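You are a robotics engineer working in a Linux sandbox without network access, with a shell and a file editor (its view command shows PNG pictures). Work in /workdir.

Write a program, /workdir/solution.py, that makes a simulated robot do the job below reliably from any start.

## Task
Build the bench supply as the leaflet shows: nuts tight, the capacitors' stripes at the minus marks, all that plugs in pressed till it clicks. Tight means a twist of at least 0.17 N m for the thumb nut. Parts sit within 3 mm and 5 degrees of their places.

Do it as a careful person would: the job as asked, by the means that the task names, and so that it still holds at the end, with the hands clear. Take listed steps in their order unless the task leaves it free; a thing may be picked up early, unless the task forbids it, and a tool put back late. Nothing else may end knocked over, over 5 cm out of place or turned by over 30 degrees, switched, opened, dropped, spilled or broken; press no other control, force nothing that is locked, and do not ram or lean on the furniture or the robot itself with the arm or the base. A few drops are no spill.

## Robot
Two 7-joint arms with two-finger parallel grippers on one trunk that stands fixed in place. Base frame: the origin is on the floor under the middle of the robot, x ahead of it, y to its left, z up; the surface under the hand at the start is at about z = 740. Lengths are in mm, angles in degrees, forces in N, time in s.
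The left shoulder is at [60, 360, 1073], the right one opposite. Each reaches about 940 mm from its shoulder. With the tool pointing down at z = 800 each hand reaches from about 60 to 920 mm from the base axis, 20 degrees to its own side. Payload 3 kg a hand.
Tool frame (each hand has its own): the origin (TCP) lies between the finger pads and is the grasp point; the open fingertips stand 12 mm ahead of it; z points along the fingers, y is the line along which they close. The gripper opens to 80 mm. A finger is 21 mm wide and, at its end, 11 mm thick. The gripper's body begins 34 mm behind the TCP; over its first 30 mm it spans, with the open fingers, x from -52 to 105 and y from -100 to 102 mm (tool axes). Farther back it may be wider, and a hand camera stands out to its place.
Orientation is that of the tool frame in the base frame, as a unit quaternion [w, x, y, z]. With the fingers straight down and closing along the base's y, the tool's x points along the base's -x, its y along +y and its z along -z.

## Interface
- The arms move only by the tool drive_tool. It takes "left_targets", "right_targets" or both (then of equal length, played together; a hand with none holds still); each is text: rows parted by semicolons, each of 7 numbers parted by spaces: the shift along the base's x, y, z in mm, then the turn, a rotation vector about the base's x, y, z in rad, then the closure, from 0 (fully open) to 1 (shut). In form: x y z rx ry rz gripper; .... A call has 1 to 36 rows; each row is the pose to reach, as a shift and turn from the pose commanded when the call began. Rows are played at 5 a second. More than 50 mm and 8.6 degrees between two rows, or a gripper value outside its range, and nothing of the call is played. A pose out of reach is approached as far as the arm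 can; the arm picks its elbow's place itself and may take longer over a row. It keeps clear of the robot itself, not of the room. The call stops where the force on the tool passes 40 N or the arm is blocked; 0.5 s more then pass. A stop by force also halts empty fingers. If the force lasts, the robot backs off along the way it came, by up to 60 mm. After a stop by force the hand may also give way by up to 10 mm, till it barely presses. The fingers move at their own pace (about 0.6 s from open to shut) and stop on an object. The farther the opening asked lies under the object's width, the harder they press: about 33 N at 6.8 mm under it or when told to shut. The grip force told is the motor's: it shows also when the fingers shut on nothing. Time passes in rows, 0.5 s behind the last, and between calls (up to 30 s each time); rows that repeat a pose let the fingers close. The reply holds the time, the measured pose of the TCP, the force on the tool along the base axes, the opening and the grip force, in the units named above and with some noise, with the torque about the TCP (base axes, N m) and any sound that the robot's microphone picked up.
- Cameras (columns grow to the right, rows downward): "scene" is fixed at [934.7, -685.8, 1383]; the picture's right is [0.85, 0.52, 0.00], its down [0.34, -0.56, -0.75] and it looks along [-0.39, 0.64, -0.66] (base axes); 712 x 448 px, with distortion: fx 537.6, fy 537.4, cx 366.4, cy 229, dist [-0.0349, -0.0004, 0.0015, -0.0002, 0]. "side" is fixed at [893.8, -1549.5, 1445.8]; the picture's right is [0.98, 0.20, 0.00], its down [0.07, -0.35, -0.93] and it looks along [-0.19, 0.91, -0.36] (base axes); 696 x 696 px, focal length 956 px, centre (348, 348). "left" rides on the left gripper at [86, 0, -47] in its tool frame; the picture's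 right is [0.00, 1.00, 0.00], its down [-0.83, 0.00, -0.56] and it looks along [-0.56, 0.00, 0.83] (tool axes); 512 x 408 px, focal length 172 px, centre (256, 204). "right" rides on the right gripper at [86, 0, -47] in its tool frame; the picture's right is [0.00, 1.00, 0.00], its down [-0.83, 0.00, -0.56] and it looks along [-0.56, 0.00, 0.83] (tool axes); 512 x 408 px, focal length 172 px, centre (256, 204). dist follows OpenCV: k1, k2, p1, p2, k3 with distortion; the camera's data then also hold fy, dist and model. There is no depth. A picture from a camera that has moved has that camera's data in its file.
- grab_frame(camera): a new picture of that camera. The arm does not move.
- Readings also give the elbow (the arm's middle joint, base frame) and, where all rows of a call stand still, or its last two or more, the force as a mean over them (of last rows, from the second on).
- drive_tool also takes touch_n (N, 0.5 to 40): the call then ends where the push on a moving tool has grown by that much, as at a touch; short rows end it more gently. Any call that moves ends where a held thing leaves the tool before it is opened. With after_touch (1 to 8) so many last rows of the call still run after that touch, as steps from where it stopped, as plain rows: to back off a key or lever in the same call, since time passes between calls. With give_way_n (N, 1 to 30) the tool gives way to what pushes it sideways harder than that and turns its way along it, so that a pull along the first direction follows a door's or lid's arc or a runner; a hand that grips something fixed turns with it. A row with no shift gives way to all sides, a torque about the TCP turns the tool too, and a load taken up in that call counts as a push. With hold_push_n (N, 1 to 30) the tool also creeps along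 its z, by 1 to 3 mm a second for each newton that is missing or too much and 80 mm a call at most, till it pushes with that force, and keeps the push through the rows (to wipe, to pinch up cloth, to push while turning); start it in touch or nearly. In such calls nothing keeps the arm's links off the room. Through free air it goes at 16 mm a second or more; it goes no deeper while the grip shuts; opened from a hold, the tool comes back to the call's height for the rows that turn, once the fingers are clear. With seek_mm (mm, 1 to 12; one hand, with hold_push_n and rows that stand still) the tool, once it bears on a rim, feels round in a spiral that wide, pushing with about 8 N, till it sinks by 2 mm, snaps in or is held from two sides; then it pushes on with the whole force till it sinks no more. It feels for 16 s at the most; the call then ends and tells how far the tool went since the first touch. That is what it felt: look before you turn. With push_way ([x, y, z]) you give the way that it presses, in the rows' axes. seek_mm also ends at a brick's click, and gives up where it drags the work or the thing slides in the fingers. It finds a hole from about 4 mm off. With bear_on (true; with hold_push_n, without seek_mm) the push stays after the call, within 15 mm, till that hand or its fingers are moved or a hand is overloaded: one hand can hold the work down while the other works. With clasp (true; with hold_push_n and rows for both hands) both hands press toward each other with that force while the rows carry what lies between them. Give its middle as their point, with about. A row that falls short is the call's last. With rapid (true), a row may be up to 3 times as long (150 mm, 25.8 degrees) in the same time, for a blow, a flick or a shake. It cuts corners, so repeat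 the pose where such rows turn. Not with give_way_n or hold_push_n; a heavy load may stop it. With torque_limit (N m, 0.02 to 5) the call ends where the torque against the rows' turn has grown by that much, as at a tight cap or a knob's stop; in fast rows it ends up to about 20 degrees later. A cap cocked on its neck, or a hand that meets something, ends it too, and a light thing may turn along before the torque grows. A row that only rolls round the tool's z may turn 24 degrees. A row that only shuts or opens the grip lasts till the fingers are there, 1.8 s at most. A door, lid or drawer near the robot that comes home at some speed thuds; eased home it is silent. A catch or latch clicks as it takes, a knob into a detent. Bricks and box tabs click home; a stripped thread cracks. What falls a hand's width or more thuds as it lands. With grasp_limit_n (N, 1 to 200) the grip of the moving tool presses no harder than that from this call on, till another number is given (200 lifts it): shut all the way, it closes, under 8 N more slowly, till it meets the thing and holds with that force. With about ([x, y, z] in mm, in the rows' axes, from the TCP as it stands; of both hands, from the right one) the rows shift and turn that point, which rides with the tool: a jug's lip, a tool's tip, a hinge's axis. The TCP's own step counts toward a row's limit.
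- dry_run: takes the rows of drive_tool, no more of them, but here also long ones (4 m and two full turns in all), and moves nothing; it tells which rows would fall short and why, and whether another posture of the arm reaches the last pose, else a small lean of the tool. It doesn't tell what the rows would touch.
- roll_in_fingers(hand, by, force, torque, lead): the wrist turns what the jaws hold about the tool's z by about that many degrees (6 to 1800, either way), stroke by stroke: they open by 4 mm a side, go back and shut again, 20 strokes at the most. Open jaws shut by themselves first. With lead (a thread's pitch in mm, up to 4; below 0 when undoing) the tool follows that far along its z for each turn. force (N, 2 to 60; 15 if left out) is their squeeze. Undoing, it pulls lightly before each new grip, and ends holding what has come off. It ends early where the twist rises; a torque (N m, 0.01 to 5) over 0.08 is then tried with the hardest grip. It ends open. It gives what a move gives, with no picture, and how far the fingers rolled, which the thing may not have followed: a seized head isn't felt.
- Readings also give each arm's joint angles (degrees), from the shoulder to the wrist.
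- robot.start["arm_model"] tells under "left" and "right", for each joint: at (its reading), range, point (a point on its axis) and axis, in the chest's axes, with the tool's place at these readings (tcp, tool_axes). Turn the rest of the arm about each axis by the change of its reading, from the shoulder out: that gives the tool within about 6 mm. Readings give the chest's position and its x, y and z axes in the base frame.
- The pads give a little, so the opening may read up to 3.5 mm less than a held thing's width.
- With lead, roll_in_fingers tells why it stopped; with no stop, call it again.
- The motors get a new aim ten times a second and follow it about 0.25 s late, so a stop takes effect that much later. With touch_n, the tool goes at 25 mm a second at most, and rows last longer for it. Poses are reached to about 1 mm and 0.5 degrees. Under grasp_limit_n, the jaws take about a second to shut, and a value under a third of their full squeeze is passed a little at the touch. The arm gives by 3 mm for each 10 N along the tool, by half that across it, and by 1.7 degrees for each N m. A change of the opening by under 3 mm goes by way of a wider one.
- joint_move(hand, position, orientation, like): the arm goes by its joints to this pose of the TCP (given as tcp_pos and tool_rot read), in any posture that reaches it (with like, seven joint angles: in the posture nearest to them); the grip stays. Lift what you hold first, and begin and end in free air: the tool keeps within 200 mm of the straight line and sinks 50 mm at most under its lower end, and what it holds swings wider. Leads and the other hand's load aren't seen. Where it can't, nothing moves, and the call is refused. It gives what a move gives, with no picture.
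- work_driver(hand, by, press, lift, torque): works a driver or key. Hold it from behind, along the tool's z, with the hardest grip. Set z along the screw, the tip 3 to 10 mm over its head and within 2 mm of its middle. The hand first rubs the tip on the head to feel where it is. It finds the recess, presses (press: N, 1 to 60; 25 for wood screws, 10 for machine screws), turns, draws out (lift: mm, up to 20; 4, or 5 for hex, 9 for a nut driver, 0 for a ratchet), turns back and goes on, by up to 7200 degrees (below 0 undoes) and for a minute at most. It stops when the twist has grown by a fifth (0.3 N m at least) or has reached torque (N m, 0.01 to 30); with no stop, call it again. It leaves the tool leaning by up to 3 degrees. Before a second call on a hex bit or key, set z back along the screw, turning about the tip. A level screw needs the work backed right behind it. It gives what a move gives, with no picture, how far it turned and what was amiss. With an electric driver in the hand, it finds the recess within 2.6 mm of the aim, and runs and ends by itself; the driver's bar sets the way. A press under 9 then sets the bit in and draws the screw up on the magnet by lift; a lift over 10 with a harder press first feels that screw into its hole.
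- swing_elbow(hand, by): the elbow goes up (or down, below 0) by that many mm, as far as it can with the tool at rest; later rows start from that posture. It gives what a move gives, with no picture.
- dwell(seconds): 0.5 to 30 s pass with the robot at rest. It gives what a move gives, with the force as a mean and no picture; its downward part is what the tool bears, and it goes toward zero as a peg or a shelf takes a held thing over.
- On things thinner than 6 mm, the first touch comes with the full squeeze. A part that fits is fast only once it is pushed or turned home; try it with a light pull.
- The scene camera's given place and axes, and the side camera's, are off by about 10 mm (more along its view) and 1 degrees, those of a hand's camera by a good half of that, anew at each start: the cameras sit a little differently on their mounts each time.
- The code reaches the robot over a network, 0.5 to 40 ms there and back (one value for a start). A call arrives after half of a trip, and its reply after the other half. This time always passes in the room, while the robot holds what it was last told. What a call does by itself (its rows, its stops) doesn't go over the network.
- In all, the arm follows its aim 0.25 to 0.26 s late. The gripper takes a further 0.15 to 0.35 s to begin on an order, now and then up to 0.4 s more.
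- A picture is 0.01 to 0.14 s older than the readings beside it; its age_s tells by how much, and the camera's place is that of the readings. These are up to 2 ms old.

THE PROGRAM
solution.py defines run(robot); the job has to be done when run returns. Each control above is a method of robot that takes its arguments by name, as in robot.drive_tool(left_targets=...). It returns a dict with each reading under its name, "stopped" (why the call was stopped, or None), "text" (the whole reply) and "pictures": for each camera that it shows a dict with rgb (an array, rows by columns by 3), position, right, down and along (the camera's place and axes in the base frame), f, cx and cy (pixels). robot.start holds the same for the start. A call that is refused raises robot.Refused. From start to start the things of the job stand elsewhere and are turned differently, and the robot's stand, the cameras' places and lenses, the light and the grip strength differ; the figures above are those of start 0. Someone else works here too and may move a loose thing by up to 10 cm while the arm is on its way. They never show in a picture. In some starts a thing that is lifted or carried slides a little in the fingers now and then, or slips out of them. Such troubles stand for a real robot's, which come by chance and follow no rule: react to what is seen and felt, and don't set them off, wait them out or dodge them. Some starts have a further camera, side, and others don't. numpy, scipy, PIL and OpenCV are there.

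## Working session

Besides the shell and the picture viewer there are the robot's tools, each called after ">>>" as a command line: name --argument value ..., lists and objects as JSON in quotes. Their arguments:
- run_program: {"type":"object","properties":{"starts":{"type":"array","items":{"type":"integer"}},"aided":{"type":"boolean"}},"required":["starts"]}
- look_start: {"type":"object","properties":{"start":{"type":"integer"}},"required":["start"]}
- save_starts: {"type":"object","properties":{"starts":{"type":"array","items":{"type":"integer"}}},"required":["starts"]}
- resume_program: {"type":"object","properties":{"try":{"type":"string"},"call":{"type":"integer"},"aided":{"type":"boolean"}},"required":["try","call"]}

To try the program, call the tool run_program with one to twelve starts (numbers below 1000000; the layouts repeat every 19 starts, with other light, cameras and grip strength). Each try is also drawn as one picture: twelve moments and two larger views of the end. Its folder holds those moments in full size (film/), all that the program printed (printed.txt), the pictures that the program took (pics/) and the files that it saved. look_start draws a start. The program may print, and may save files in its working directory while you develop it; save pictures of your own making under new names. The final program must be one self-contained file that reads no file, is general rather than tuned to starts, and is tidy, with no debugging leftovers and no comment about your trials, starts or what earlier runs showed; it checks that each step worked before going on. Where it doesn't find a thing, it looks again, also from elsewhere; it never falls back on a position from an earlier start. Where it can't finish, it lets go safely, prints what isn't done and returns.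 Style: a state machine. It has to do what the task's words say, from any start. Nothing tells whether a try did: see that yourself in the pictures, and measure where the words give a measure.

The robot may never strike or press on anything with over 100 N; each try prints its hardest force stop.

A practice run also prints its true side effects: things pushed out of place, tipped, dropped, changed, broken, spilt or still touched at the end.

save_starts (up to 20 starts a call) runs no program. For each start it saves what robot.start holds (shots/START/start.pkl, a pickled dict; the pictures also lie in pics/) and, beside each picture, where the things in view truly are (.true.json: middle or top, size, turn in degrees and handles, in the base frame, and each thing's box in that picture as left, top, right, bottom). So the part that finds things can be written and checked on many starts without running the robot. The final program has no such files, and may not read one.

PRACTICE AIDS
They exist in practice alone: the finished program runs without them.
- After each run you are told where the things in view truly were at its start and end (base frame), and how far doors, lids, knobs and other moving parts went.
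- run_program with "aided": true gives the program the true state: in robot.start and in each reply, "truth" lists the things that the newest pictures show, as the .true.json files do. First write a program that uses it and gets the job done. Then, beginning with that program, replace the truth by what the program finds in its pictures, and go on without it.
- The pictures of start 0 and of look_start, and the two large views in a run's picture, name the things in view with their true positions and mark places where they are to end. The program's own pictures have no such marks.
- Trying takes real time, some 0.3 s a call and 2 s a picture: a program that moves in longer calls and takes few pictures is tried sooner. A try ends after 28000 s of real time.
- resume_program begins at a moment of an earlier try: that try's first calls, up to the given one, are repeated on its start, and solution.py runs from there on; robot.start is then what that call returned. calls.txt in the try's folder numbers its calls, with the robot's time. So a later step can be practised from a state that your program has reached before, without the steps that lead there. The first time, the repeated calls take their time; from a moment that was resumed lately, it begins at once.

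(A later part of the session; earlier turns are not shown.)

```bash
cd /workdir && cat src/c_parts.py
```

```text
# ---------------------------------------------------------------- the parts

@dataclass(eq=False)
class Kind:
    """A part's shape about the middle of the face it sits on; x runs along the chassis.

    face holds points of its top that have its colour: log red/green, log blue/green and log
    brightness, all against the bench. It looks the same again when turned by period (0: round).
    """
    name: str
    solids: list
    face: np.ndarray
    colour: tuple
    marks: list = field(default_factory=list)
    period: float = 0.0

    def edges(self, eye):
        return np.vstack([s.edges(eye) for s in self.solids if s.drawn] + self.marks)

    @cached_property
    def skin(self):
        return np.vstack([solid.skin(4.0) for solid in self.solids])

    @cached_property
    def outline(self):
        """The level edges that show from straight above."""
        edges = np.vstack([s.lines[s.lines[:, 2] == s.high] for s in self.solids if s.drawn] + self.marks)
        return edges[~hidden(self.solids, edges[:, :3], 1e4 * UP, -0.25)]

    @cached_property
    def radius(self):
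        return float(np.linalg.norm(self.skin[:, :2], axis=1).max())


@dataclass(eq=False)
class Thing:
    kind: Kind
    pose: np.ndarray

    def skin(self):
        return carry(self.pose, self.kind.skin)

    def gap(self, points):
        local = carry(inverse(self.pose), points)
        return np.min([solid.gap(local) for solid in self.kind.solids], axis=0)


def pins(spread):
    return [Cylinder(1.5, -7, 0, (0, y), drawn=False) for y in (-spread, spread)]


TALL_STUD, SHORT_STUDS = (-95, 44), ((-117, -43), (43, -43))
FUSE_HOLDER, SINK_SEAT, FAN_SLOT = (-42, 45), (-3, 45), (43, 45)
PANEL_SLOTS = ((101, -66), (101, 66))
SOCKETS = (-45, -15, 14, 44)
WINDOW, SHAFTS = (0, 36), ((0, -9.7), (0, -46.7))
WHITE, WOOD = (0.03, -0.07, 0.25), (0.28, -0.42, 0.0)

CHASSIS = Kind("chassis", [
    Box((270, 154.4), 6.5, 9), *[Box((270, 2.8), 6.5, 18, (0, y)) for y in (-78.6, 78.6)],
    Cylinder(3, 9, 69, TALL_STUD), *[Cylinder(2.5, 9, 42, at) for at in SHORT_STUDS],
    Cylinder(8.8, 9, 43, FUSE_HOLDER), Box((24.1, 48.1), 9, 17, SINK_SEAT),
    Box((22.2, 52), 9, 22, FAN_SLOT), *[Box((52, 12), 9, 17, at) for at in PANEL_SLOTS]],
    rectangle((150, 40), 9, (-10, -20)), (-0.26, 0.2, -0.3), [circle(30, 9.4, TALL_STUD)], 360)
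BOARD = Kind("board", [Box((186, 56), 0, 2), Box((116.2, 22.2), 2, 10), Box((20, 9), 2, 11, (-78, -22))],
             rectangle((130, 50), 2), (-0.62, -0.32, -1.0),
             [circle(3.4, 2, (x, 0)) for x in (-80, 80)]
             + [circle(2.5, 10, (x, y)) for x in SOCKETS for y in (-5, 5)], 360)
PANEL = Kind("panel", [Box((56.4, 140.3), 40, 42.8), *[Box((39.6, 3), 0, 40, (0, y)) for y in (-66, 66)],
                       *[Cylinder(3, 43, 56, at, drawn=False) for at in SHAFTS]],
             rectangle((46, 130), 43), (0.04, -0.15, 0.1), [rectangle((35.8, 30.3), 42.8, WINDOW)], 360)
LOW_RACK = Kind("low rack", [Box((150, 42), 0, 11)], rectangle((130, 34), 11), WOOD, [], 180)
HIGH_RACK = Kind("high rack", [Box((150, 60), 0, 32)], rectangle((80, 46), 32), WOOD, [], 180)
TEST_RIG = Kind("test rig", [Box((99, 92), 12, 46), Box((136, 113), 0, 12, drawn=False)],
                rectangle((88, 80), 46), (0.0, 0.12, -0.8), [], 180)
SPACER = Kind("spacer", [Cylinder(7, 0, 14)], circle(5.2, 14), WHITE, [circle(3.4, 13.7)])
RING = Kind("transformer", [Cylinder(29.2, 7, 24), Cylinder(24, 0, 30, drawn=False)],
            circle(20, 30), (0.55, -0.45, -0.3))
DISC = Kind("clamp disc", [Cylinder(21.8, 0, 2), Cylinder(8.7, 2, 12)], circle(16, 2), WHITE, [circle(4, 11.7)])
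NUT = Kind("thumb nut", [Cylinder(12, 7, 15.6), Cylinder(8, 0, 7, drawn=False)],
           circle(7.5, 15.6), (0.22, -0.78, -0.2), [circle(3.5, 15.6)])
CAPACITOR = Kind("capacitor", [Cylinder(10.9, 0.5, 34.5), *pins(5)], circle(5, 34.5), (0.02, 0.0, 0.1),
                 [circle(8.8, 34.7)])
RECTIFIER = Kind("rectifier", [Box((19.6, 21.4), 0.3, 13.7), *pins(5)], circle(7, 13.7), (-0.02, 0.09, -0.5), [], 180)
RELAY = Kind("relay", [Box((19.6, 25.6), 0.3, 21.7), *pins(5)], circle(6, 21.7), (-0.69, 0.39, 0.05), [], 180)
FUSE = Kind("fuse carrier", [Cylinder(8.2, 0, 12.8), Cylinder(4, -27, 0, drawn=False)],
            circle(4, 12.8), (0.1, -0.88, 0.1))
SINK = Kind("heat sink", [Box((29.8, 49.8), 0, 44.7, drawn=False), *pins(15),
                          *[Box((29.8, 1.5), 0, 44.7, (0, y)) for y in (-24.15, 24.15)]],
            rectangle((1, 40), 44.7), (0.0, 0.0, 0.0),
            [segment((3 * x, 6.04 * fin + y, 44.7), (14.9 * x, 6.04 * fin + y, 44.7))
             for x in (-1, 1) for y in (-0.75, 0.75) for fin in range(-3, 4)]
            + [segment((x, 6.04 * fin + 1, 44.7), (x, 6.04 * fin + 5, 44.7))
               for x in (-2.5, 2.5) for fin in range(-4, 4)], 180)
FAN = Kind("fan", [Box((12, 41), 0, 41)], rectangle((4, 30), 41), (0.0, 0.12, -1.0), [], 180)
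METER = Kind("meter", [Box((42.7, 37), 16, 28.3), Box((33.5, 28), 0, 16)], circle(11, 28.3), WHITE,
             [rectangle((37.3, 30.2), 28.4)], 180)
RED_KNOB = Kind("red knob", [Cylinder(10.1, 0.5, 16.6)], circle(6, 16.6), (1.2, 0.0, -0.55))
BLUE_KNOB = Kind("blue knob", [Cylinder(10.1, 0.5, 16.6)], circle(6, 16.6), (-0.5, 0.6, -0.45))
```

```bash
cd /workdir && cat src/d_view.py
```

```text
# ---------------------------------------------------------------- pictures

class View:
    """One picture of a hand camera, with the hand's pose and opening at that moment."""

    def __init__(self, picture, tool, opening, mount, bench_colour):
        self.rgb = np.ascontiguousarray(picture["rgb"])
        self.colours = self.rgb.astype(np.float32)
        self.focal = picture["f"]
        self.centre = np.array([picture["cx"], picture["cy"]]) - 0.5
        self.told = shift(*picture["position"])
        self.told[:3, :3] = Rotation.from_matrix(
            np.stack([picture["right"], picture["down"], picture["along"]], 1)).as_matrix()
        self.tool, self.opening, self.hand = tool, opening, HAND_BODY + fingers(opening)
        self.bench_colour = bench_colour
        self.remount(mount)

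    def remount(self, mount):
        self.pose = self.told @ mount
        self.eye = self.pose[:3, 3]
        self.open = np.pad(np.ones(np.array(self.rgb.shape[:2]) - 8, np.uint8), 4)
        for solid in self.hand:
            pixels = self.project(carry(self.tool, solid.skin(20.0))).clip(-1e4, 1e4)
            cv2.fillConvexPoly(self.open, cv2.convexHull(pixels.astype(np.int32)), 0)

    def project(self, points):
        local = (points - self.eye) @ self.pose[:3, :3]
        return local[..., :2] / np.maximum(local[..., 2:], 1.0) * self.focal + self.centre

    def shows(self, pixels):
        """Which pixels lie in the picture and off the hand."""
        return cv2.remap(self.open, pixels.astype(np.float32), None, cv2.INTER_NEAREST) > 0

    def worth(self, points):
        """Near and steep views of a place count for more."""
        way = (self.eye - points).astype(np.float32)
        return (200 * way[..., 2] / np.einsum("...i,...i", way, way)) ** 2

    def clear(self, points, things=()):
        """Which points neither the hand nor one of the things hides."""
        pixels = self.project(points)
        free = ((pixels >= 5) & (pixels < np.array(self.rgb.shape[1::-1]) - 5)).all(-1)
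        middle = points.mean(0)
        spread = np.linalg.norm(points - middle, axis=1).max()
        near = [t for t in things if off_line(t.pose[:2, 3], middle[:2], self.eye[:2]) < t.kind.radius + spread]
        for solids, pose in [(self.hand, self.tool)] + [(t.kind.solids, t.pose) for t in near]:
            back = inverse(pose)
            free &= ~hidden(solids, carry(back, points), carry(back, self.eye), 0.8)
        return free

    def sample(self, pixels):
        return cv2.remap(self.colours, pixels.astype(np.float32), None, cv2.INTER_CUBIC)


HAND_BODY = (Box((64, 204), -100, -34), Box((24, 36), -90, -42, (-42, 0)))


@cache
def fingers(opening):
    """The fingers in the tool frame."""
    return tuple(Box((21, outer - inner), low, high, (0, side * (opening + inner + outer) / 2))
                 for inner, outer, low, high in ((0, 11, -8, 12), (2, 17, -16, -2), (4, 22, -24, -10), (4, 27, -34, -20))
                 for side in (-1, 1))


def calibrate(views):
    """Finds how the camera really sits on its hand, from points seen in several of the views."""
    sift, found = cv2.SIFT_create(contrastThreshold=0.02, enable_precise_upscale=True), []
    mask = np.full(views[0].rgb.shape[:2], 255, np.uint8)
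    mask[250:, :200] = mask[250:, 320:] = mask[350:] = 0
    for view in views:
        keys, looks = sift.detectAndCompute(cv2.cvtColor(view.rgb, cv2.COLOR_RGB2GRAY), mask)
        rays = np.c_[(np.array([k.pt for k in keys]) - view.centre) / view.focal, np.ones(len(keys))]
        found.append((rays, np.sqrt(looks / looks.sum(1, keepdims=True))))
    pairs = [(i, j, found[i][0][a.queryIdx], found[j][0][a.trainIdx])
             for i, j in itertools.combinations(range(len(views)), 2)
             for a, b in cv2.BFMatcher().knnMatch(found[i][1], found[j][1], k=2)
             if a.distance < 0.72 * b.distance]
    first, second, rays_a, rays_b = map(np.array, zip(*pairs))

    def misses(x):
        poses = np.array([view.told for view in views]) @ moved(x)
        one, two = poses[first], poses[second]
        a = np.einsum("nij,nj->ni", one[:, :3, :3], rays_a)
        b = np.einsum("nij,nj->ni", two[:, :3, :3], rays_b)
        base, normal = two[:, :3, 3] - one[:, :3, 3], np.cross(a, b)
        lines = np.c_[np.einsum("nij,ni->nj", one[:, :3, :2], np.cross(b, base)),
                      np.einsum("nij,ni->nj", two[:, :3, :2], np.cross(base, a))]
        depths = [(np.cross(base, ray) * normal).sum(1) / ((normal ** 2).sum(1) + 1e-12) for ray in (b, a)]
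        error = (base * normal).sum(1) / (np.linalg.norm(lines, axis=1) + 1e-9) * views[0].focal
        return error, (np.minimum(*depths) > 40) & (depths[0] < 1500), one[:, :3, 3] + a * depths[0][:, None]

    x, scale = np.zeros(6), np.array([6, 6, 6, 1.1, 1.1, 1.1])
    for limit in (8, 3, 1.5, 0.8, 0.6):
        error, ahead, points = misses(x)
        good = ahead & (np.abs(error) < limit)
        x = least_squares(lambda x: np.r_[misses(x)[0][good], 0.2 * x / scale], x,
                          loss="soft_l1", f_scale=limit / 4, x_scale=scale).x
    return moved(x), points[good]


def edge_pixels(view, kind, pose, others):
    """The model's edge points that this view shows: points, pixels and normals in the picture."""
    eye = carry(inverse(pose), view.eye)
    edges = kind.edges(eye)
    edges = edges[~hidden(kind.solids, edges[:, :3], eye, -0.25)]
    points = carry(pose, edges[:, :3])
    pixels = view.project(points)
    tangents = view.project(carry(pose, edges[:, :3] + 0.1 * edges[:, 3:])) - pixels
    lengths = np.linalg.norm(tangents, axis=1)
    keep = view.clear(points, others) & (lengths > 0.015)
    normals = tangents[keep][:, ::-1] * (1, -1) / lengths[keep, None]
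    return edges[keep, :3], pixels[keep], normals


def nearest_edges(view, pixels, normals, reach):
    """How far along each normal the picture has an edge, and how strong it is."""
    steps = np.arange(-reach - 1.5, reach + 1.6, 0.5)
    lines = pixels[:, None] + steps[None, :, None] * normals[:, None]
    across = (normals[:, ::-1] * (-1, 1))[:, None]
    profile = sum(view.sample(lines + k * across) for k in (-1, 0, 1)) / 3
    slope = np.linalg.norm(profile[:, 3:] - profile[:, :-3], axis=2)
    offsets = (steps[3:] + steps[:-3]) / 2
    peaks = (slope[:, 1:-1] >= slope[:, 2:]) & (slope[:, 1:-1] >= slope[:, :-2])
    best = (np.sqrt(slope[:, 1:-1]) * peaks * np.exp(-0.5 * (offsets[1:-1] / reach) ** 2)).argmax(1) + 1
    rows = np.arange(len(pixels))
    before, top, after = (slope[rows, best + k] for k in (-1, 0, 1))
    fine = np.clip(0.25 * (before - after) / np.minimum(before - 2 * top + after, -1e-6), -0.5, 0.5)
    return offsets[best] + fine, top * peaks[rows, best - 1]


def match_edges(kind, pose_at, freedom, views, others, reaches):
    """Finds the values x at which the model, at pose_at(x, view), lies on the edges in the views.

    freedom tells how far each value may stray. Returns x and the share of edges borne out.
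    """
    x, prior = np.zeros(len(freedom)), np.diag(0.5 / np.square(freedom))
    for reach in reaches:
        slopes, errors, strengths = [], [], []
        for view in views:
            points, pixels, normals = edge_pixels(view, kind, pose_at(x, view), others)
            if len(points) < 5:
                continue
            error, strength = nearest_edges(view, pixels, normals, reach)
            nudged = [view.project(carry(pose_at(x + 0.01 * unit, view), points)) for unit in np.eye(len(x))]
            slopes.append(((np.array(nudged) - pixels) * normals).sum(2).T / 0.01)
            errors.append(error)
            strengths.append(strength)
        if not errors:
            return x, 0.0
        slope, error = np.vstack(slopes), np.concatenate(errors)
        trust, step = np.clip((np.concatenate(strengths) - 8) / 25, 0, 1), 0 * x
        for _ in range(6):
            weight = trust / (1 + ((error - slope @ step) / (0.3 * reach)) ** 2) ** 2
            step = np.linalg.solve(slope.T @ (slope * weight[:, None]) + prior,
                                   slope.T @ (weight * error) - prior @ x)
        x = x + step
    return x, float(np.mean((np.abs(error - slope @ step) < 0.8) & (trust > 0.1)))


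def fit(kind, pose, views, others=(), freedom=None, axes=None, reaches=(4, 3, 2, 1.5, 1.5)):
    """The pose near this one that the views bear out best, and the share of its edges that they do.

    freedom tells how far it may shift along and turn about the axes; without it, it stays standing.
    """
    freedom = np.array(freedom or (20, 20, 0, 0, 0, 20 if kind.period else 0), float)
    axes = shift(*pose[:3, 3]) if axes is None else axes
    local, free = inverse(axes) @ pose, np.eye(6)[freedom > 0]

    def pose_at(x, _):
        return axes @ moved(x @ free) @ local

    x, share = match_edges(kind, pose_at, freedom[freedom > 0], views, others, reaches)
    return pose_at(x, None), share


def refine_mount(views, thing):
    """The last correction to a camera's mount, from a known thing that stands on the bench."""
    def pose_at(x, view):
        return view.pose @ inverse(view.pose @ moved(x[:6])) @ thing.pose @ placed(x[6], x[7], 0, x[8])

    freedom = (1, 1, 2, 0.2, 0.2, 0.2, 20, 20, 20)
    return moved(match_edges(thing.kind, pose_at, freedom, views, (), (4, 3, 2, 1.5, 1.5, 1.5))[0][:6])
```

```bash
cd /workdir && cat src/e_find.py src/f_arm.py
```

```text
# ---------------------------------------------------------------- finding things

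class Area:
    """A level patch of the bench as all the views together show it from above."""

    def __init__(self, views, frame, half, step=1.0):
        self.views, self.frame, self.step = views, frame, step
        self.grid = np.stack(np.meshgrid(*[np.arange(-h, h, step) for h in half]), -1)
        self.fields = {}

    def points(self, height):
        return carry(self.frame, np.dstack([self.grid, np.full(self.grid.shape[:2], height)]))

    def edge_field(self, height):
        """At each place, the direction (as twice its angle) and sureness of an edge at that height."""
        if height not in self.fields:
            points = self.points(height).astype(np.float32)
            total, weights = 0.0, 1e-9
            for view in self.views:
                pixels = view.project(points)
                weight = view.worth(points) * cv2.erode(view.shows(pixels).astype(np.float32), None)
                picture = view.sample(pixels)
                gx, gy = (cv2.Sobel(picture, cv2.CV_32F, *order) for order in ((1, 0), (0, 1)))
                xx, yy, xy = (np.einsum("ijk,ijk->ij", a, b) for a, b in ((gx, gx), (gy, gy), (gx, gy)))
                total = total + np.array([xx - yy, 2 * xy]) * (weight / (xx + yy + 70 ** 2))
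                weights = weights + weight
            self.fields[height] = (total / weights).astype(np.float32)
        return self.fields[height]

    def scores(self, kind, rest, yaw):
        """How well the part's outline lies on the edges, for each place of its middle."""
        outline, size = kind.outline, math.ceil(kind.radius / self.step) + 1
        cells = np.rint(carry(turn("z", yaw), outline[:, :3])[:, :2] / self.step).astype(int) + size
        doubled = 2 * (np.arctan2(outline[:, 4], outline[:, 3]) + math.radians(yaw))
        total, heights = 0.0, 3 * np.rint((rest + outline[:, 2]) / 3)
        for height in np.unique(heights):
            level = heights == height
            if level.mean() < 0.1:
                continue
            for edges, wave in zip(self.edge_field(height), (np.cos, np.sin)):
                stencil = np.zeros((2 * size + 1,) * 2, np.float32)
                np.add.at(stencil, (cells[level, 1], cells[level, 0]), -wave(doubled[level]))
                total = total + cv2.filter2D(edges, -1, stencil, borderType=cv2.BORDER_CONSTANT)
        return total / len(outline)

    def candidates(self, kind, rest, count):
        """The poses where the part's outline fits best."""
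        turns = math.ceil(math.radians(kind.period) * kind.radius / (3 * self.step)) or 1
        yaws = np.arange(turns) * kind.period / turns
        scores = np.array([self.scores(kind, rest, yaw) for yaw in yaws])
        best, which = scores.max(0), scores.argmax(0)
        peaks = np.argwhere(best >= cv2.dilate(best, np.ones((9, 9))))
        peaks = peaks[np.argsort(-best[tuple(peaks.T)])][:count]
        return [self.frame @ placed(*self.grid[i, j], rest, yaws[which[i, j]]) for i, j in peaks]


def colour_of(points, views, others=()):
    """The colour of these points in each view that shows them, and the worth of those views."""
    colours, weights = [], []
    for view in views:
        shown = points[view.clear(points, others)]
        if len(shown) > len(points) / 3:
            red, green, blue = np.log(np.median(view.sample(view.project(shown)[None])[0], axis=0).clip(0) + 4)
            colours.append(np.array([red - green, blue - green, (red + green + blue) / 3]) - view.bench_colour)
            weights.append(float(view.worth(shown).mean()))
    return np.reshape(colours, (-1, 3)), np.array(weights)


def likeness(kind, pose, views, others):
    """From 0 to 1: whether the part's top has its colour at this pose."""
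    colours, weights = colour_of(carry(pose, kind.face[:, :3]), views, others)
    spread = np.r_[0.13 + 0.3 * np.abs(kind.colour[:2]), 0.55]
    alike = np.exp(-0.5 * (((colours - kind.colour) / spread) ** 2).sum(1))
    return float(alike @ weights / (weights.sum() + 1e-12))


def judge(kind, pose, views, others):
    """Fits the part near this pose; returns the pose and, from 0 to 1, how sure it is to be there."""
    face = carry(pose, kind.face[:, :3])
    views = sorted(views, key=lambda view: -view.worth(face).mean() * view.clear(face, others).mean())[:6]
    if likeness(kind, pose, views, others) < 0.03:
        return pose, 0.0
    pose, share = fit(kind, pose, views, others, reaches=(3, 2, 1.5))
    return pose, share * likeness(kind, pose, views, others) ** 0.3


def search(kind, rest, area, others):
    """All the places in the area where such a part may stand at that height, the surest first."""
    found = []
    for pose in area.candidates(kind, rest, 30 if kind.radius < 50 else 8):
        body = carry(pose, kind.skin[kind.skin[:, 2] > 1])
        if all(thing.gap(body).min() > -4.5 for thing in others):
            turns = (0, 180) if kind.period == 360 else (0,)
            found += [judge(kind, pose @ turn("z", yaw), area.views, others) for yaw in turns]
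    return sorted(found, key=lambda entry: -entry[1])


def find_leaflet(points, front):
    """The steep plane that most of the points lie on: its normal toward front and a point on it."""
    points = points[(points[:, 2] > TABLE + 20) & (points[:, 2] < TABLE + 300)]
    best, chance = points[:0], np.random.default_rng(0)
    for _ in range(400 if len(points) > 30 else 0):
        a, b, c = points[chance.choice(len(points), 3, replace=False)]
        normal = np.cross(b - a, c - a)
        normal /= np.linalg.norm(normal) + 1e-9
        near = points[np.abs((points - a) @ normal) < 2]
        if 0.1 < abs(normal[2]) < 0.8 and len(near) > len(best):
            best = near
    if len(best) < 30:
        return None
    middle = best.mean(0)
    normal = np.linalg.svd(best - middle, full_matrices=False)[2][2]
    return normal * np.sign((front - middle) @ normal), middle


def stripe_contrast(pose, views, others):
    """How much paler a capacitor at this pose is on its -y side than next to it."""
    bearings = np.radians(np.array([-50, -40, -8, 0, 8, 40, 50]) - 90)
    ways = np.c_[np.cos(bearings), np.sin(bearings), 0 * bearings] @ pose[:3, :3].T
    side = pose[:3, 3] + 10.9 * ways + np.arange(10, 30, 4)[:, None, None] * UP
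    total, weights = 0.0, 0.05
    for view in views:
        sight = (view.eye - side[2, 3]) / np.linalg.norm(view.eye - side[2, 3])
        flanks = [i for i in (0, 1, 5, 6) if ways[i] @ sight > 0.3]
        if flanks and ways[3] @ sight > 0.35 and view.clear(side.reshape(-1, 3), others).all():
            colours = np.log(view.sample(view.project(side)).clip(0) + 4)
            pale = np.median(colours[..., 2] - 0.6 * colours[..., 0], axis=0)
            total += (ways[3] @ sight) * (pale[2:5].min() - pale[flanks].mean())
            weights += ways[3] @ sight
    return total / weights


def dial_yaw(thing, views, others):
    """The yaw of the meter, counted so that its letter, which is below the middle, stands upright."""
    below, above = (colour_of(carry(thing.pose, circle(1.2, 28.3, (0, y))[:, :3]), views, others) for y in (-4, 4))
    brightness = [colours[:, 2] @ weights / (weights.sum() + 1e-12) for colours, weights in (below, above)]
    return yaw_of(thing.pose) + 180 * (brightness[0] > brightness[1])


# ---------------------------------------------------------------- an arm

CAMERA = np.array([86.0, 0.0, -47.0])
MOST_ROWS = 36


class Trouble(Exception):
    """Something did not go as it should."""


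def tip_depth(lean):
    """How far the lowest corner of the fingertips is under the TCP."""
    return 12 * math.cos(math.radians(lean)) + 10.5 * abs(math.sin(math.radians(lean)))


def steps_for(way, stride):
    return max(np.linalg.norm(way[:3]) / stride, np.linalg.norm(way[3:]) / 8)


def eased(steps):
    """The shares of a way of so many full steps at which the rows lie, slow at both ends."""
    count = math.ceil(steps) + 2 if steps > 2 else math.ceil(1.5 * steps + 0.01)
    speeds = np.minimum(np.minimum(np.arange(count), np.arange(count)[::-1]) + 1, 3)
    return np.cumsum(speeds) / speeds.sum()


class Arm:
    """One arm with its hand and camera. Every move is worked out from the measured pose."""

    def __init__(self, robot, side, sounds):
        self.robot, self.side, self.sounds = robot, side, sounds
        self.outward = 1 if side == "left" else -1
        self.shoulder = np.array([60.0, 360.0 * self.outward, 1073.0])
        self.home = shift(350, 400 * self.outward, 1050) @ pointing_down(0)
        self.mount, self.bench_colour = np.eye(4), np.zeros(3)
        self.read(robot.start)
        self.closure = 0.0

    def read(self, reply):
        w, x, y, z = reply[self.side + "_tool_rot"]
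        self.pose = shift(*reply[self.side + "_tcp_pos"])
        self.pose[:3, :3] = Rotation.from_quat([x, y, z, w]).as_matrix()
        self.opening = reply[self.side + "_opening"]
        self.force = np.array(reply[self.side + "_wrist_force"])
        self.moment = np.array(reply[self.side + "_moment"])
        self.wrist_angle = reply[self.side + "_joint angles"][6]
        self.text, self.stopped = reply.get("text", ""), reply.get("stopped")
        self.sounds += re.findall(r"\b(snap|pop|crack)\b", " ".join(re.findall("heard:.*", self.text)))

    def spare_reach(self, pose):
        """How much farther the arm could stretch at this pose of the tool."""
        way = pose[:3, 3] - 207 * pose[:3, 2] - self.shoulder
        along = way @ pose[:3, 2]
        return 719 - math.hypot(np.linalg.norm(way - along * pose[:3, 2]) - 88, along)

    def easy_yaw(self, pose):
        """The yaw at which the last joint is in the middle of its range, with the tool here."""
        way = pose[:3, 3] - 207 * pose[:3, 2] - self.shoulder
        return math.degrees(math.atan2(way[1], way[0])) - 45 * self.outward

    def spare_turn(self, pose):
        return 164 - abs(wrap(heading_of(pose)[0] - self.easy_yaw(pose)))

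    def stance(self, pose):
        """A pose as x, y, z, yaw and lean, the yaw counted the way round that the last joint allows."""
        (yaw, lean), easy = heading_of(pose), self.easy_yaw(pose)
        return np.array([*pose[:3, 3], easy + wrap(yaw - easy), lean])

    def line(self, start, goal, stride):
        """The rows from start to goal."""
        first, way = self.stance(start), self.stance(goal) - self.stance(start)
        shares = eased(max(steps_for(way, stride), angle(start, goal) / 8))
        if abs(way[3]) < 90:
            return [between(start, goal, share) for share in shares]
        return [shift(*v[:3]) @ pointing_down(*v[3:]) for v in first + shares[:, None] * way]

    def rows(self, poses, closures=None):
        closures = closures or [self.closure] * len(poses)
        rows = [[*(pose[:3, 3] - self.pose[:3, 3]), *twist(self.pose, pose), closure]
                for pose, closure in zip(poses, closures)]
        return {self.side + "_targets": "; ".join(" ".join(f"{value:.4f}" for value in row) for row in rows)}

    def drive(self, poses, closures=None, **options):
        """Plays the poses as rows; tells whether they ran to their end."""
        for first in range(0, len(poses), MOST_ROWS):
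            self.read(self.robot.drive_tool(**self.rows(poses[first:first + MOST_ROWS], closures), **options))
            if self.stopped or "out of reach" in self.text:
                return False
        return True

    def path(self, goals, stride):
        return [row for ends in zip([self.pose, *goals], goals) for row in self.line(*ends, stride)]

    def glide(self, *goals, stride=40.0, **options):
        """Goes through the goals in straight lines; tells whether it got to the last."""
        return self.drive(self.path(goals, stride), **options)

    def set_opening(self, opening, **options):
        self.closure = float(np.clip(1 - opening / 80, 0, 1))
        self.drive([self.pose] * 2, **options)

    def view(self, reply):
        return View(reply["pictures"][self.side], self.pose, self.opening, self.mount, self.bench_colour)

    def look(self):
        reply = self.robot.grab_frame(camera=self.side)
        self.read(reply)
        return self.view(reply)

    def look_from(self, frame, x, y, z, yaw, lean):
        """Takes a picture with the camera at this place in the frame, facing yaw from the frame's y."""
        tool = frame @ shift(x, y, z) @ pointing_down(90 + yaw, lean) @ shift(*-CAMERA)
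        self.glide(tool)
        return self.look()
```

```bash
cd /workdir && cat src/g_bench.py src/h_plan.py
```

```text
# ---------------------------------------------------------------- the bench

# What there is to find: the kind, how many, and how high above the bench they stand.
STOCK = ((BOARD, 1, 12), (PANEL, 1, 0), (RING, 1, 0), (DISC, 1, 0), (SINK, 1, 32), (RELAY, 1, 32),
         (FUSE, 1, 32), (CAPACITOR, 2, 11), (RECTIFIER, 1, 11), (METER, 1, 0), (NUT, 3, 0), (SPACER, 2, 0),
         (FAN, 1, 0), (RED_KNOB, 1, 0), (BLUE_KNOB, 1, 0), (HIGH_RACK, 1, 0), (LOW_RACK, 1, 0), (TEST_RIG, 1, 0))
FURNITURE = (HIGH_RACK, LOW_RACK, TEST_RIG)
SURE, LIKELY = 0.5, 0.38

# The rest of the hand in the tool frame: its middle, the camera and the wrist.
HAND_BULK = (Box((30, 60), -40, -29.5), Box((73, 50), -90, -34, (68.5, 0)), Box((110, 110), -260, -100))
HAND_CORNERS = np.vstack([solid.skin(500.0) for solid in HAND_BODY + HAND_BULK])


class Bench:
    """What is known of the things on the bench."""

    def __init__(self, chassis):
        self.chassis, self.things, self.leaflet = chassis, [chassis], None

    def all(self, kind):
        return [thing for thing in self.things if thing.kind is kind]

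    def others(self, thing):
        return [other for other in self.things if other is not thing]

    def missing(self):
        return [kind for kind, count, _ in STOCK if kind not in FURNITURE and len(self.all(kind)) < count]

    def take_stock(self, views, least):
        """Searches the views for all that is not yet known."""
        areas = [Area(views, self.chassis.pose @ shift(60, 50), (470, 230), step) for step in (1.3, 2.6)]
        known = len(self.things)
        for kind, count, rest in STOCK:
            if len(self.all(kind)) == count:
                continue
            for pose, sureness in search(kind, rest, areas[kind.radius > 50], self.things):
                enough = sureness > (0.25 if kind in FURNITURE else least)
                if enough and len(self.all(kind)) < count and all(distance(pose, t.pose) > 12 for t in self.all(kind)):
                    self.things.append(Thing(kind, pose))
        for thing in self.things[known:]:
            self.orient(thing, views)

    def orient(self, thing, views):
        """Settles the turn that the outline leaves open. Parts pinned in a rack lie along it."""
        kind, place, others = thing.kind, thing.pose[:3, 3], self.others(thing)
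        along, yaw = yaw_of(self.chassis.pose), yaw_of(thing.pose)
        racks = [yaw_of(t.pose) for t in others if t.kind in FURNITURE and t.gap(place[None])[0] < 2]
        if kind is CAPACITOR:
            yaws = racks[0] + np.array([0, 180]) if racks else np.arange(0, 360, 5)
            yaw = max(yaws, key=lambda yaw: stripe_contrast(placed(*place, yaw), views, others))
        elif kind is METER:
            yaw = dial_yaw(thing, views, others)
        elif kind.period == 180:
            yaw = along + wrap((racks[0] if racks and abs(wrap(racks[0] - yaw, 180)) < 6 else yaw) - along, 180)
        thing.pose = placed(*place, yaw)

    def obstacles(self, without):
        return np.vstack([thing.skin() for thing in self.others(without)])

    def room(self, tool, opening, obstacles, most):
        """How far the hand stays from the obstacles, the bench and the leaflet at this pose.

        What is lower than the fingertips does not count for the fingers.
        """
        corners = carry(tool, HAND_CORNERS)
        gaps = [most, corners[:, 2].min() - TABLE - 4]
        if self.leaflet:
            tips = carry(tool, [(x, y, 12) for x in (-10.5, 10.5) for y in (-opening / 2 - 11, opening / 2 + 11)])
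            gaps.append(((np.vstack([corners, tips]) - self.leaflet[1]) @ self.leaflet[0]).min())
        for solids, lowest, span in ((HAND_BODY + HAND_BULK, corners[:, 2].min() - most, 230),
                                     (fingers(opening), tool[2, 3] - tip_depth(heading_of(tool)[1]) - 1, 90)):
            near = (obstacles[:, 2] > lowest) & (np.abs(obstacles[:, :2] - tool[:2, 3]) < span).all(1)
            points = carry(inverse(tool), obstacles[near])
            gaps += [solid.gap(points).min(initial=most) for solid in solids]
        return float(min(gaps))


# ---------------------------------------------------------------- the leaflet's steps, and how to take hold

@dataclass
class Grip:
    """Where the fingers take a part: how low their tips reach, its width there, and the hand's yaws."""
    tip: float
    width: float
    yaws: tuple = tuple(range(0, 360, 15))
    at: tuple = (0, 0)
    leans: tuple = (0, -10, 10, -20, 20, -30, -38, -45)
    cost: float = 0.0


ACROSS, ALONG = (0, 180), (90, -90)
GRIPS = {
    SPACER: [Grip(3, 14)],
    RING: [Grip(19.5, 58.4, leans=(0,))],
    DISC: [Grip(5, 17.4)],
    BOARD: [Grip(3.5, 20, ALONG, (-78, -25), (0, 10, -10))],
    NUT: [Grip(9, 24)],
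    CAPACITOR: [Grip(15, 21.8), Grip(24, 21.8, cost=0.15)],
    RELAY: [Grip(5, 25.6, ACROSS)],
    RECTIFIER: [Grip(3, 21.4, ACROSS)],
    SINK: [Grip(24, 49.8, ACROSS)],
    FUSE: [Grip(2.5, 16.4)],
    FAN: [Grip(24, 12, ALONG), Grip(24, 41, ACROSS)],
    PANEL: [Grip(34, 19, ACROSS, (0, 60.6))],
    METER: [Grip(18.5, 42.7, ALONG), Grip(18.5, 37, ACROSS)],
    RED_KNOB: [Grip(3, 20.2)],
    BLUE_KNOB: [Grip(3, 20.2)],
}


@dataclass(eq=False)
class Step:
    """A part's seat on its base, how far above the seat it begins to enter, and what holds it there."""
    number: int
    kind: Kind
    base: Kind
    seat: np.ndarray
    entry: float
    fixing: str
    thing: Thing = None
    tries: int = 0


def leaflet_steps():
    return [
        *[Step(2, SPACER, CHASSIS, shift(*at, 9), 33, "stack") for at in SHORT_STUDS],
        Step(2, RING, CHASSIS, shift(*TALL_STUD, 10), 59, "stack"),
        Step(3, BOARD, CHASSIS, shift(-37, -43, 23), 19, "stack"),
        Step(3, DISC, CHASSIS, shift(*TALL_STUD, 40), 29, "stack"),
        *[Step(4, NUT, CHASSIS, shift(*at, 25), 17, "screw") for at in SHORT_STUDS],
        Step(4, NUT, CHASSIS, shift(*TALL_STUD, 52), 17, "screw"),
        *[Step(5, CAPACITOR, BOARD, shift(x, 0, 10), 7, "plug") for x in SOCKETS[1:3]],
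        Step(6, RELAY, BOARD, shift(SOCKETS[3], 0, 10), 7, "plug"),
        Step(6, RECTIFIER, BOARD, shift(SOCKETS[0], 0, 10), 7, "plug"),
        Step(7, FUSE, CHASSIS, shift(*FUSE_HOLDER, 43), 27, "plug"),
        Step(7, SINK, CHASSIS, shift(*SINK_SEAT, 17), 7, "plug"),
        Step(7, FAN, CHASSIS, shift(*FAN_SLOT, 9), 13, "plug"),
        Step(8, PANEL, CHASSIS, shift(101, 0, 9), 8, "plug"),
        Step(9, METER, PANEL, shift(*WINDOW, 27), 16, "plug"),
        Step(10, RED_KNOB, PANEL, shift(*SHAFTS[0], 46), 10, "plug"),
        Step(10, BLUE_KNOB, PANEL, shift(*SHAFTS[1], 46), 10, "plug"),
    ]


@dataclass
class Plan:
    """One way to carry a part: the tool's pose on the part, and the turn that the part gets at its goal."""
    score: float
    arm: Arm
    thing: Thing
    grasp: np.ndarray
    width: float
    pick_opening: float
    release_opening: float
    goal: np.ndarray


@dataclass
class Hold:
    """A pose of the hand on a part: how comfortable it is, up to 1, and how wide the fingers can open."""
    yaw: float
    stance: np.ndarray
    ease: float
    opening: float


def good_holds(bench, arm, tools, width, obstacles):
    """Those of the tool's poses, given by yaw, that the arm reaches without touching anything."""
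    holds = []
    for yaw, tool in tools.items():
        reach, options = min(1.0, arm.spare_reach(tool) / 25, (arm.spare_turn(tool) + 10) / 25), []
        for play in (6, 4, 2.5) if reach > 0.1 else ():
            room = bench.room(tool, width + 2 * play, obstacles, 10.0)
            if room > 1:
                options.append((min(reach, (room - 1) / 7) - 0.04 * (6 - play), width + 2 * play))
            if not -3 < room < 8:
                break
        if options:
            holds.append(Hold(yaw, arm.stance(tool), *max(options)))
    return holds


def plans(bench, arms, thing, goal, any_turn):
    """The ways to carry the thing to the goal, the best first. With any_turn its yaw there is free."""
    found, obstacles = [], bench.obstacles(thing)
    choices = [(grip.cost + 0.006 * abs(lean), grip, lean) for grip in GRIPS[thing.kind] for lean in grip.leans]
    for (cost, grip, lean), arm in itertools.product(sorted(choices, key=lambda choice: choice[0]), arms):
        if any(plan.score > 1 - cost for plan in found):
            break
        grasps = {yaw: shift(*grip.at, grip.tip + tip_depth(lean)) @ pointing_down(yaw, lean)
                  for yaw in range(-180, 360, 15)}
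        picks = good_holds(bench, arm, {yaw: thing.pose @ grasps[yaw] for yaw in grip.yaws}, grip.width, obstacles)
        yaws = range(0, 360, 15) if any_turn and picks else [pick.yaw for pick in picks]
        ends = good_holds(bench, arm, {yaw: goal @ grasps[yaw] for yaw in yaws}, grip.width, obstacles)
        now = arm.stance(arm.pose)
        for pick, end in itertools.product(picks, ends):
            if any_turn or pick.yaw == end.yaw:
                effort = steps_for(pick.stance - now, 40) + steps_for(end.stance - pick.stance, 40)
                score = min(pick.ease, end.ease) + 0.1 * (pick.ease + end.ease - 2) - cost - 0.002 * effort
                found.append(Plan(score, arm, thing, grasps[pick.yaw], grip.width, pick.opening, end.opening,
                                  goal @ turn("z", end.yaw - pick.yaw)))
    return sorted(found, key=lambda plan: -plan.score)
```

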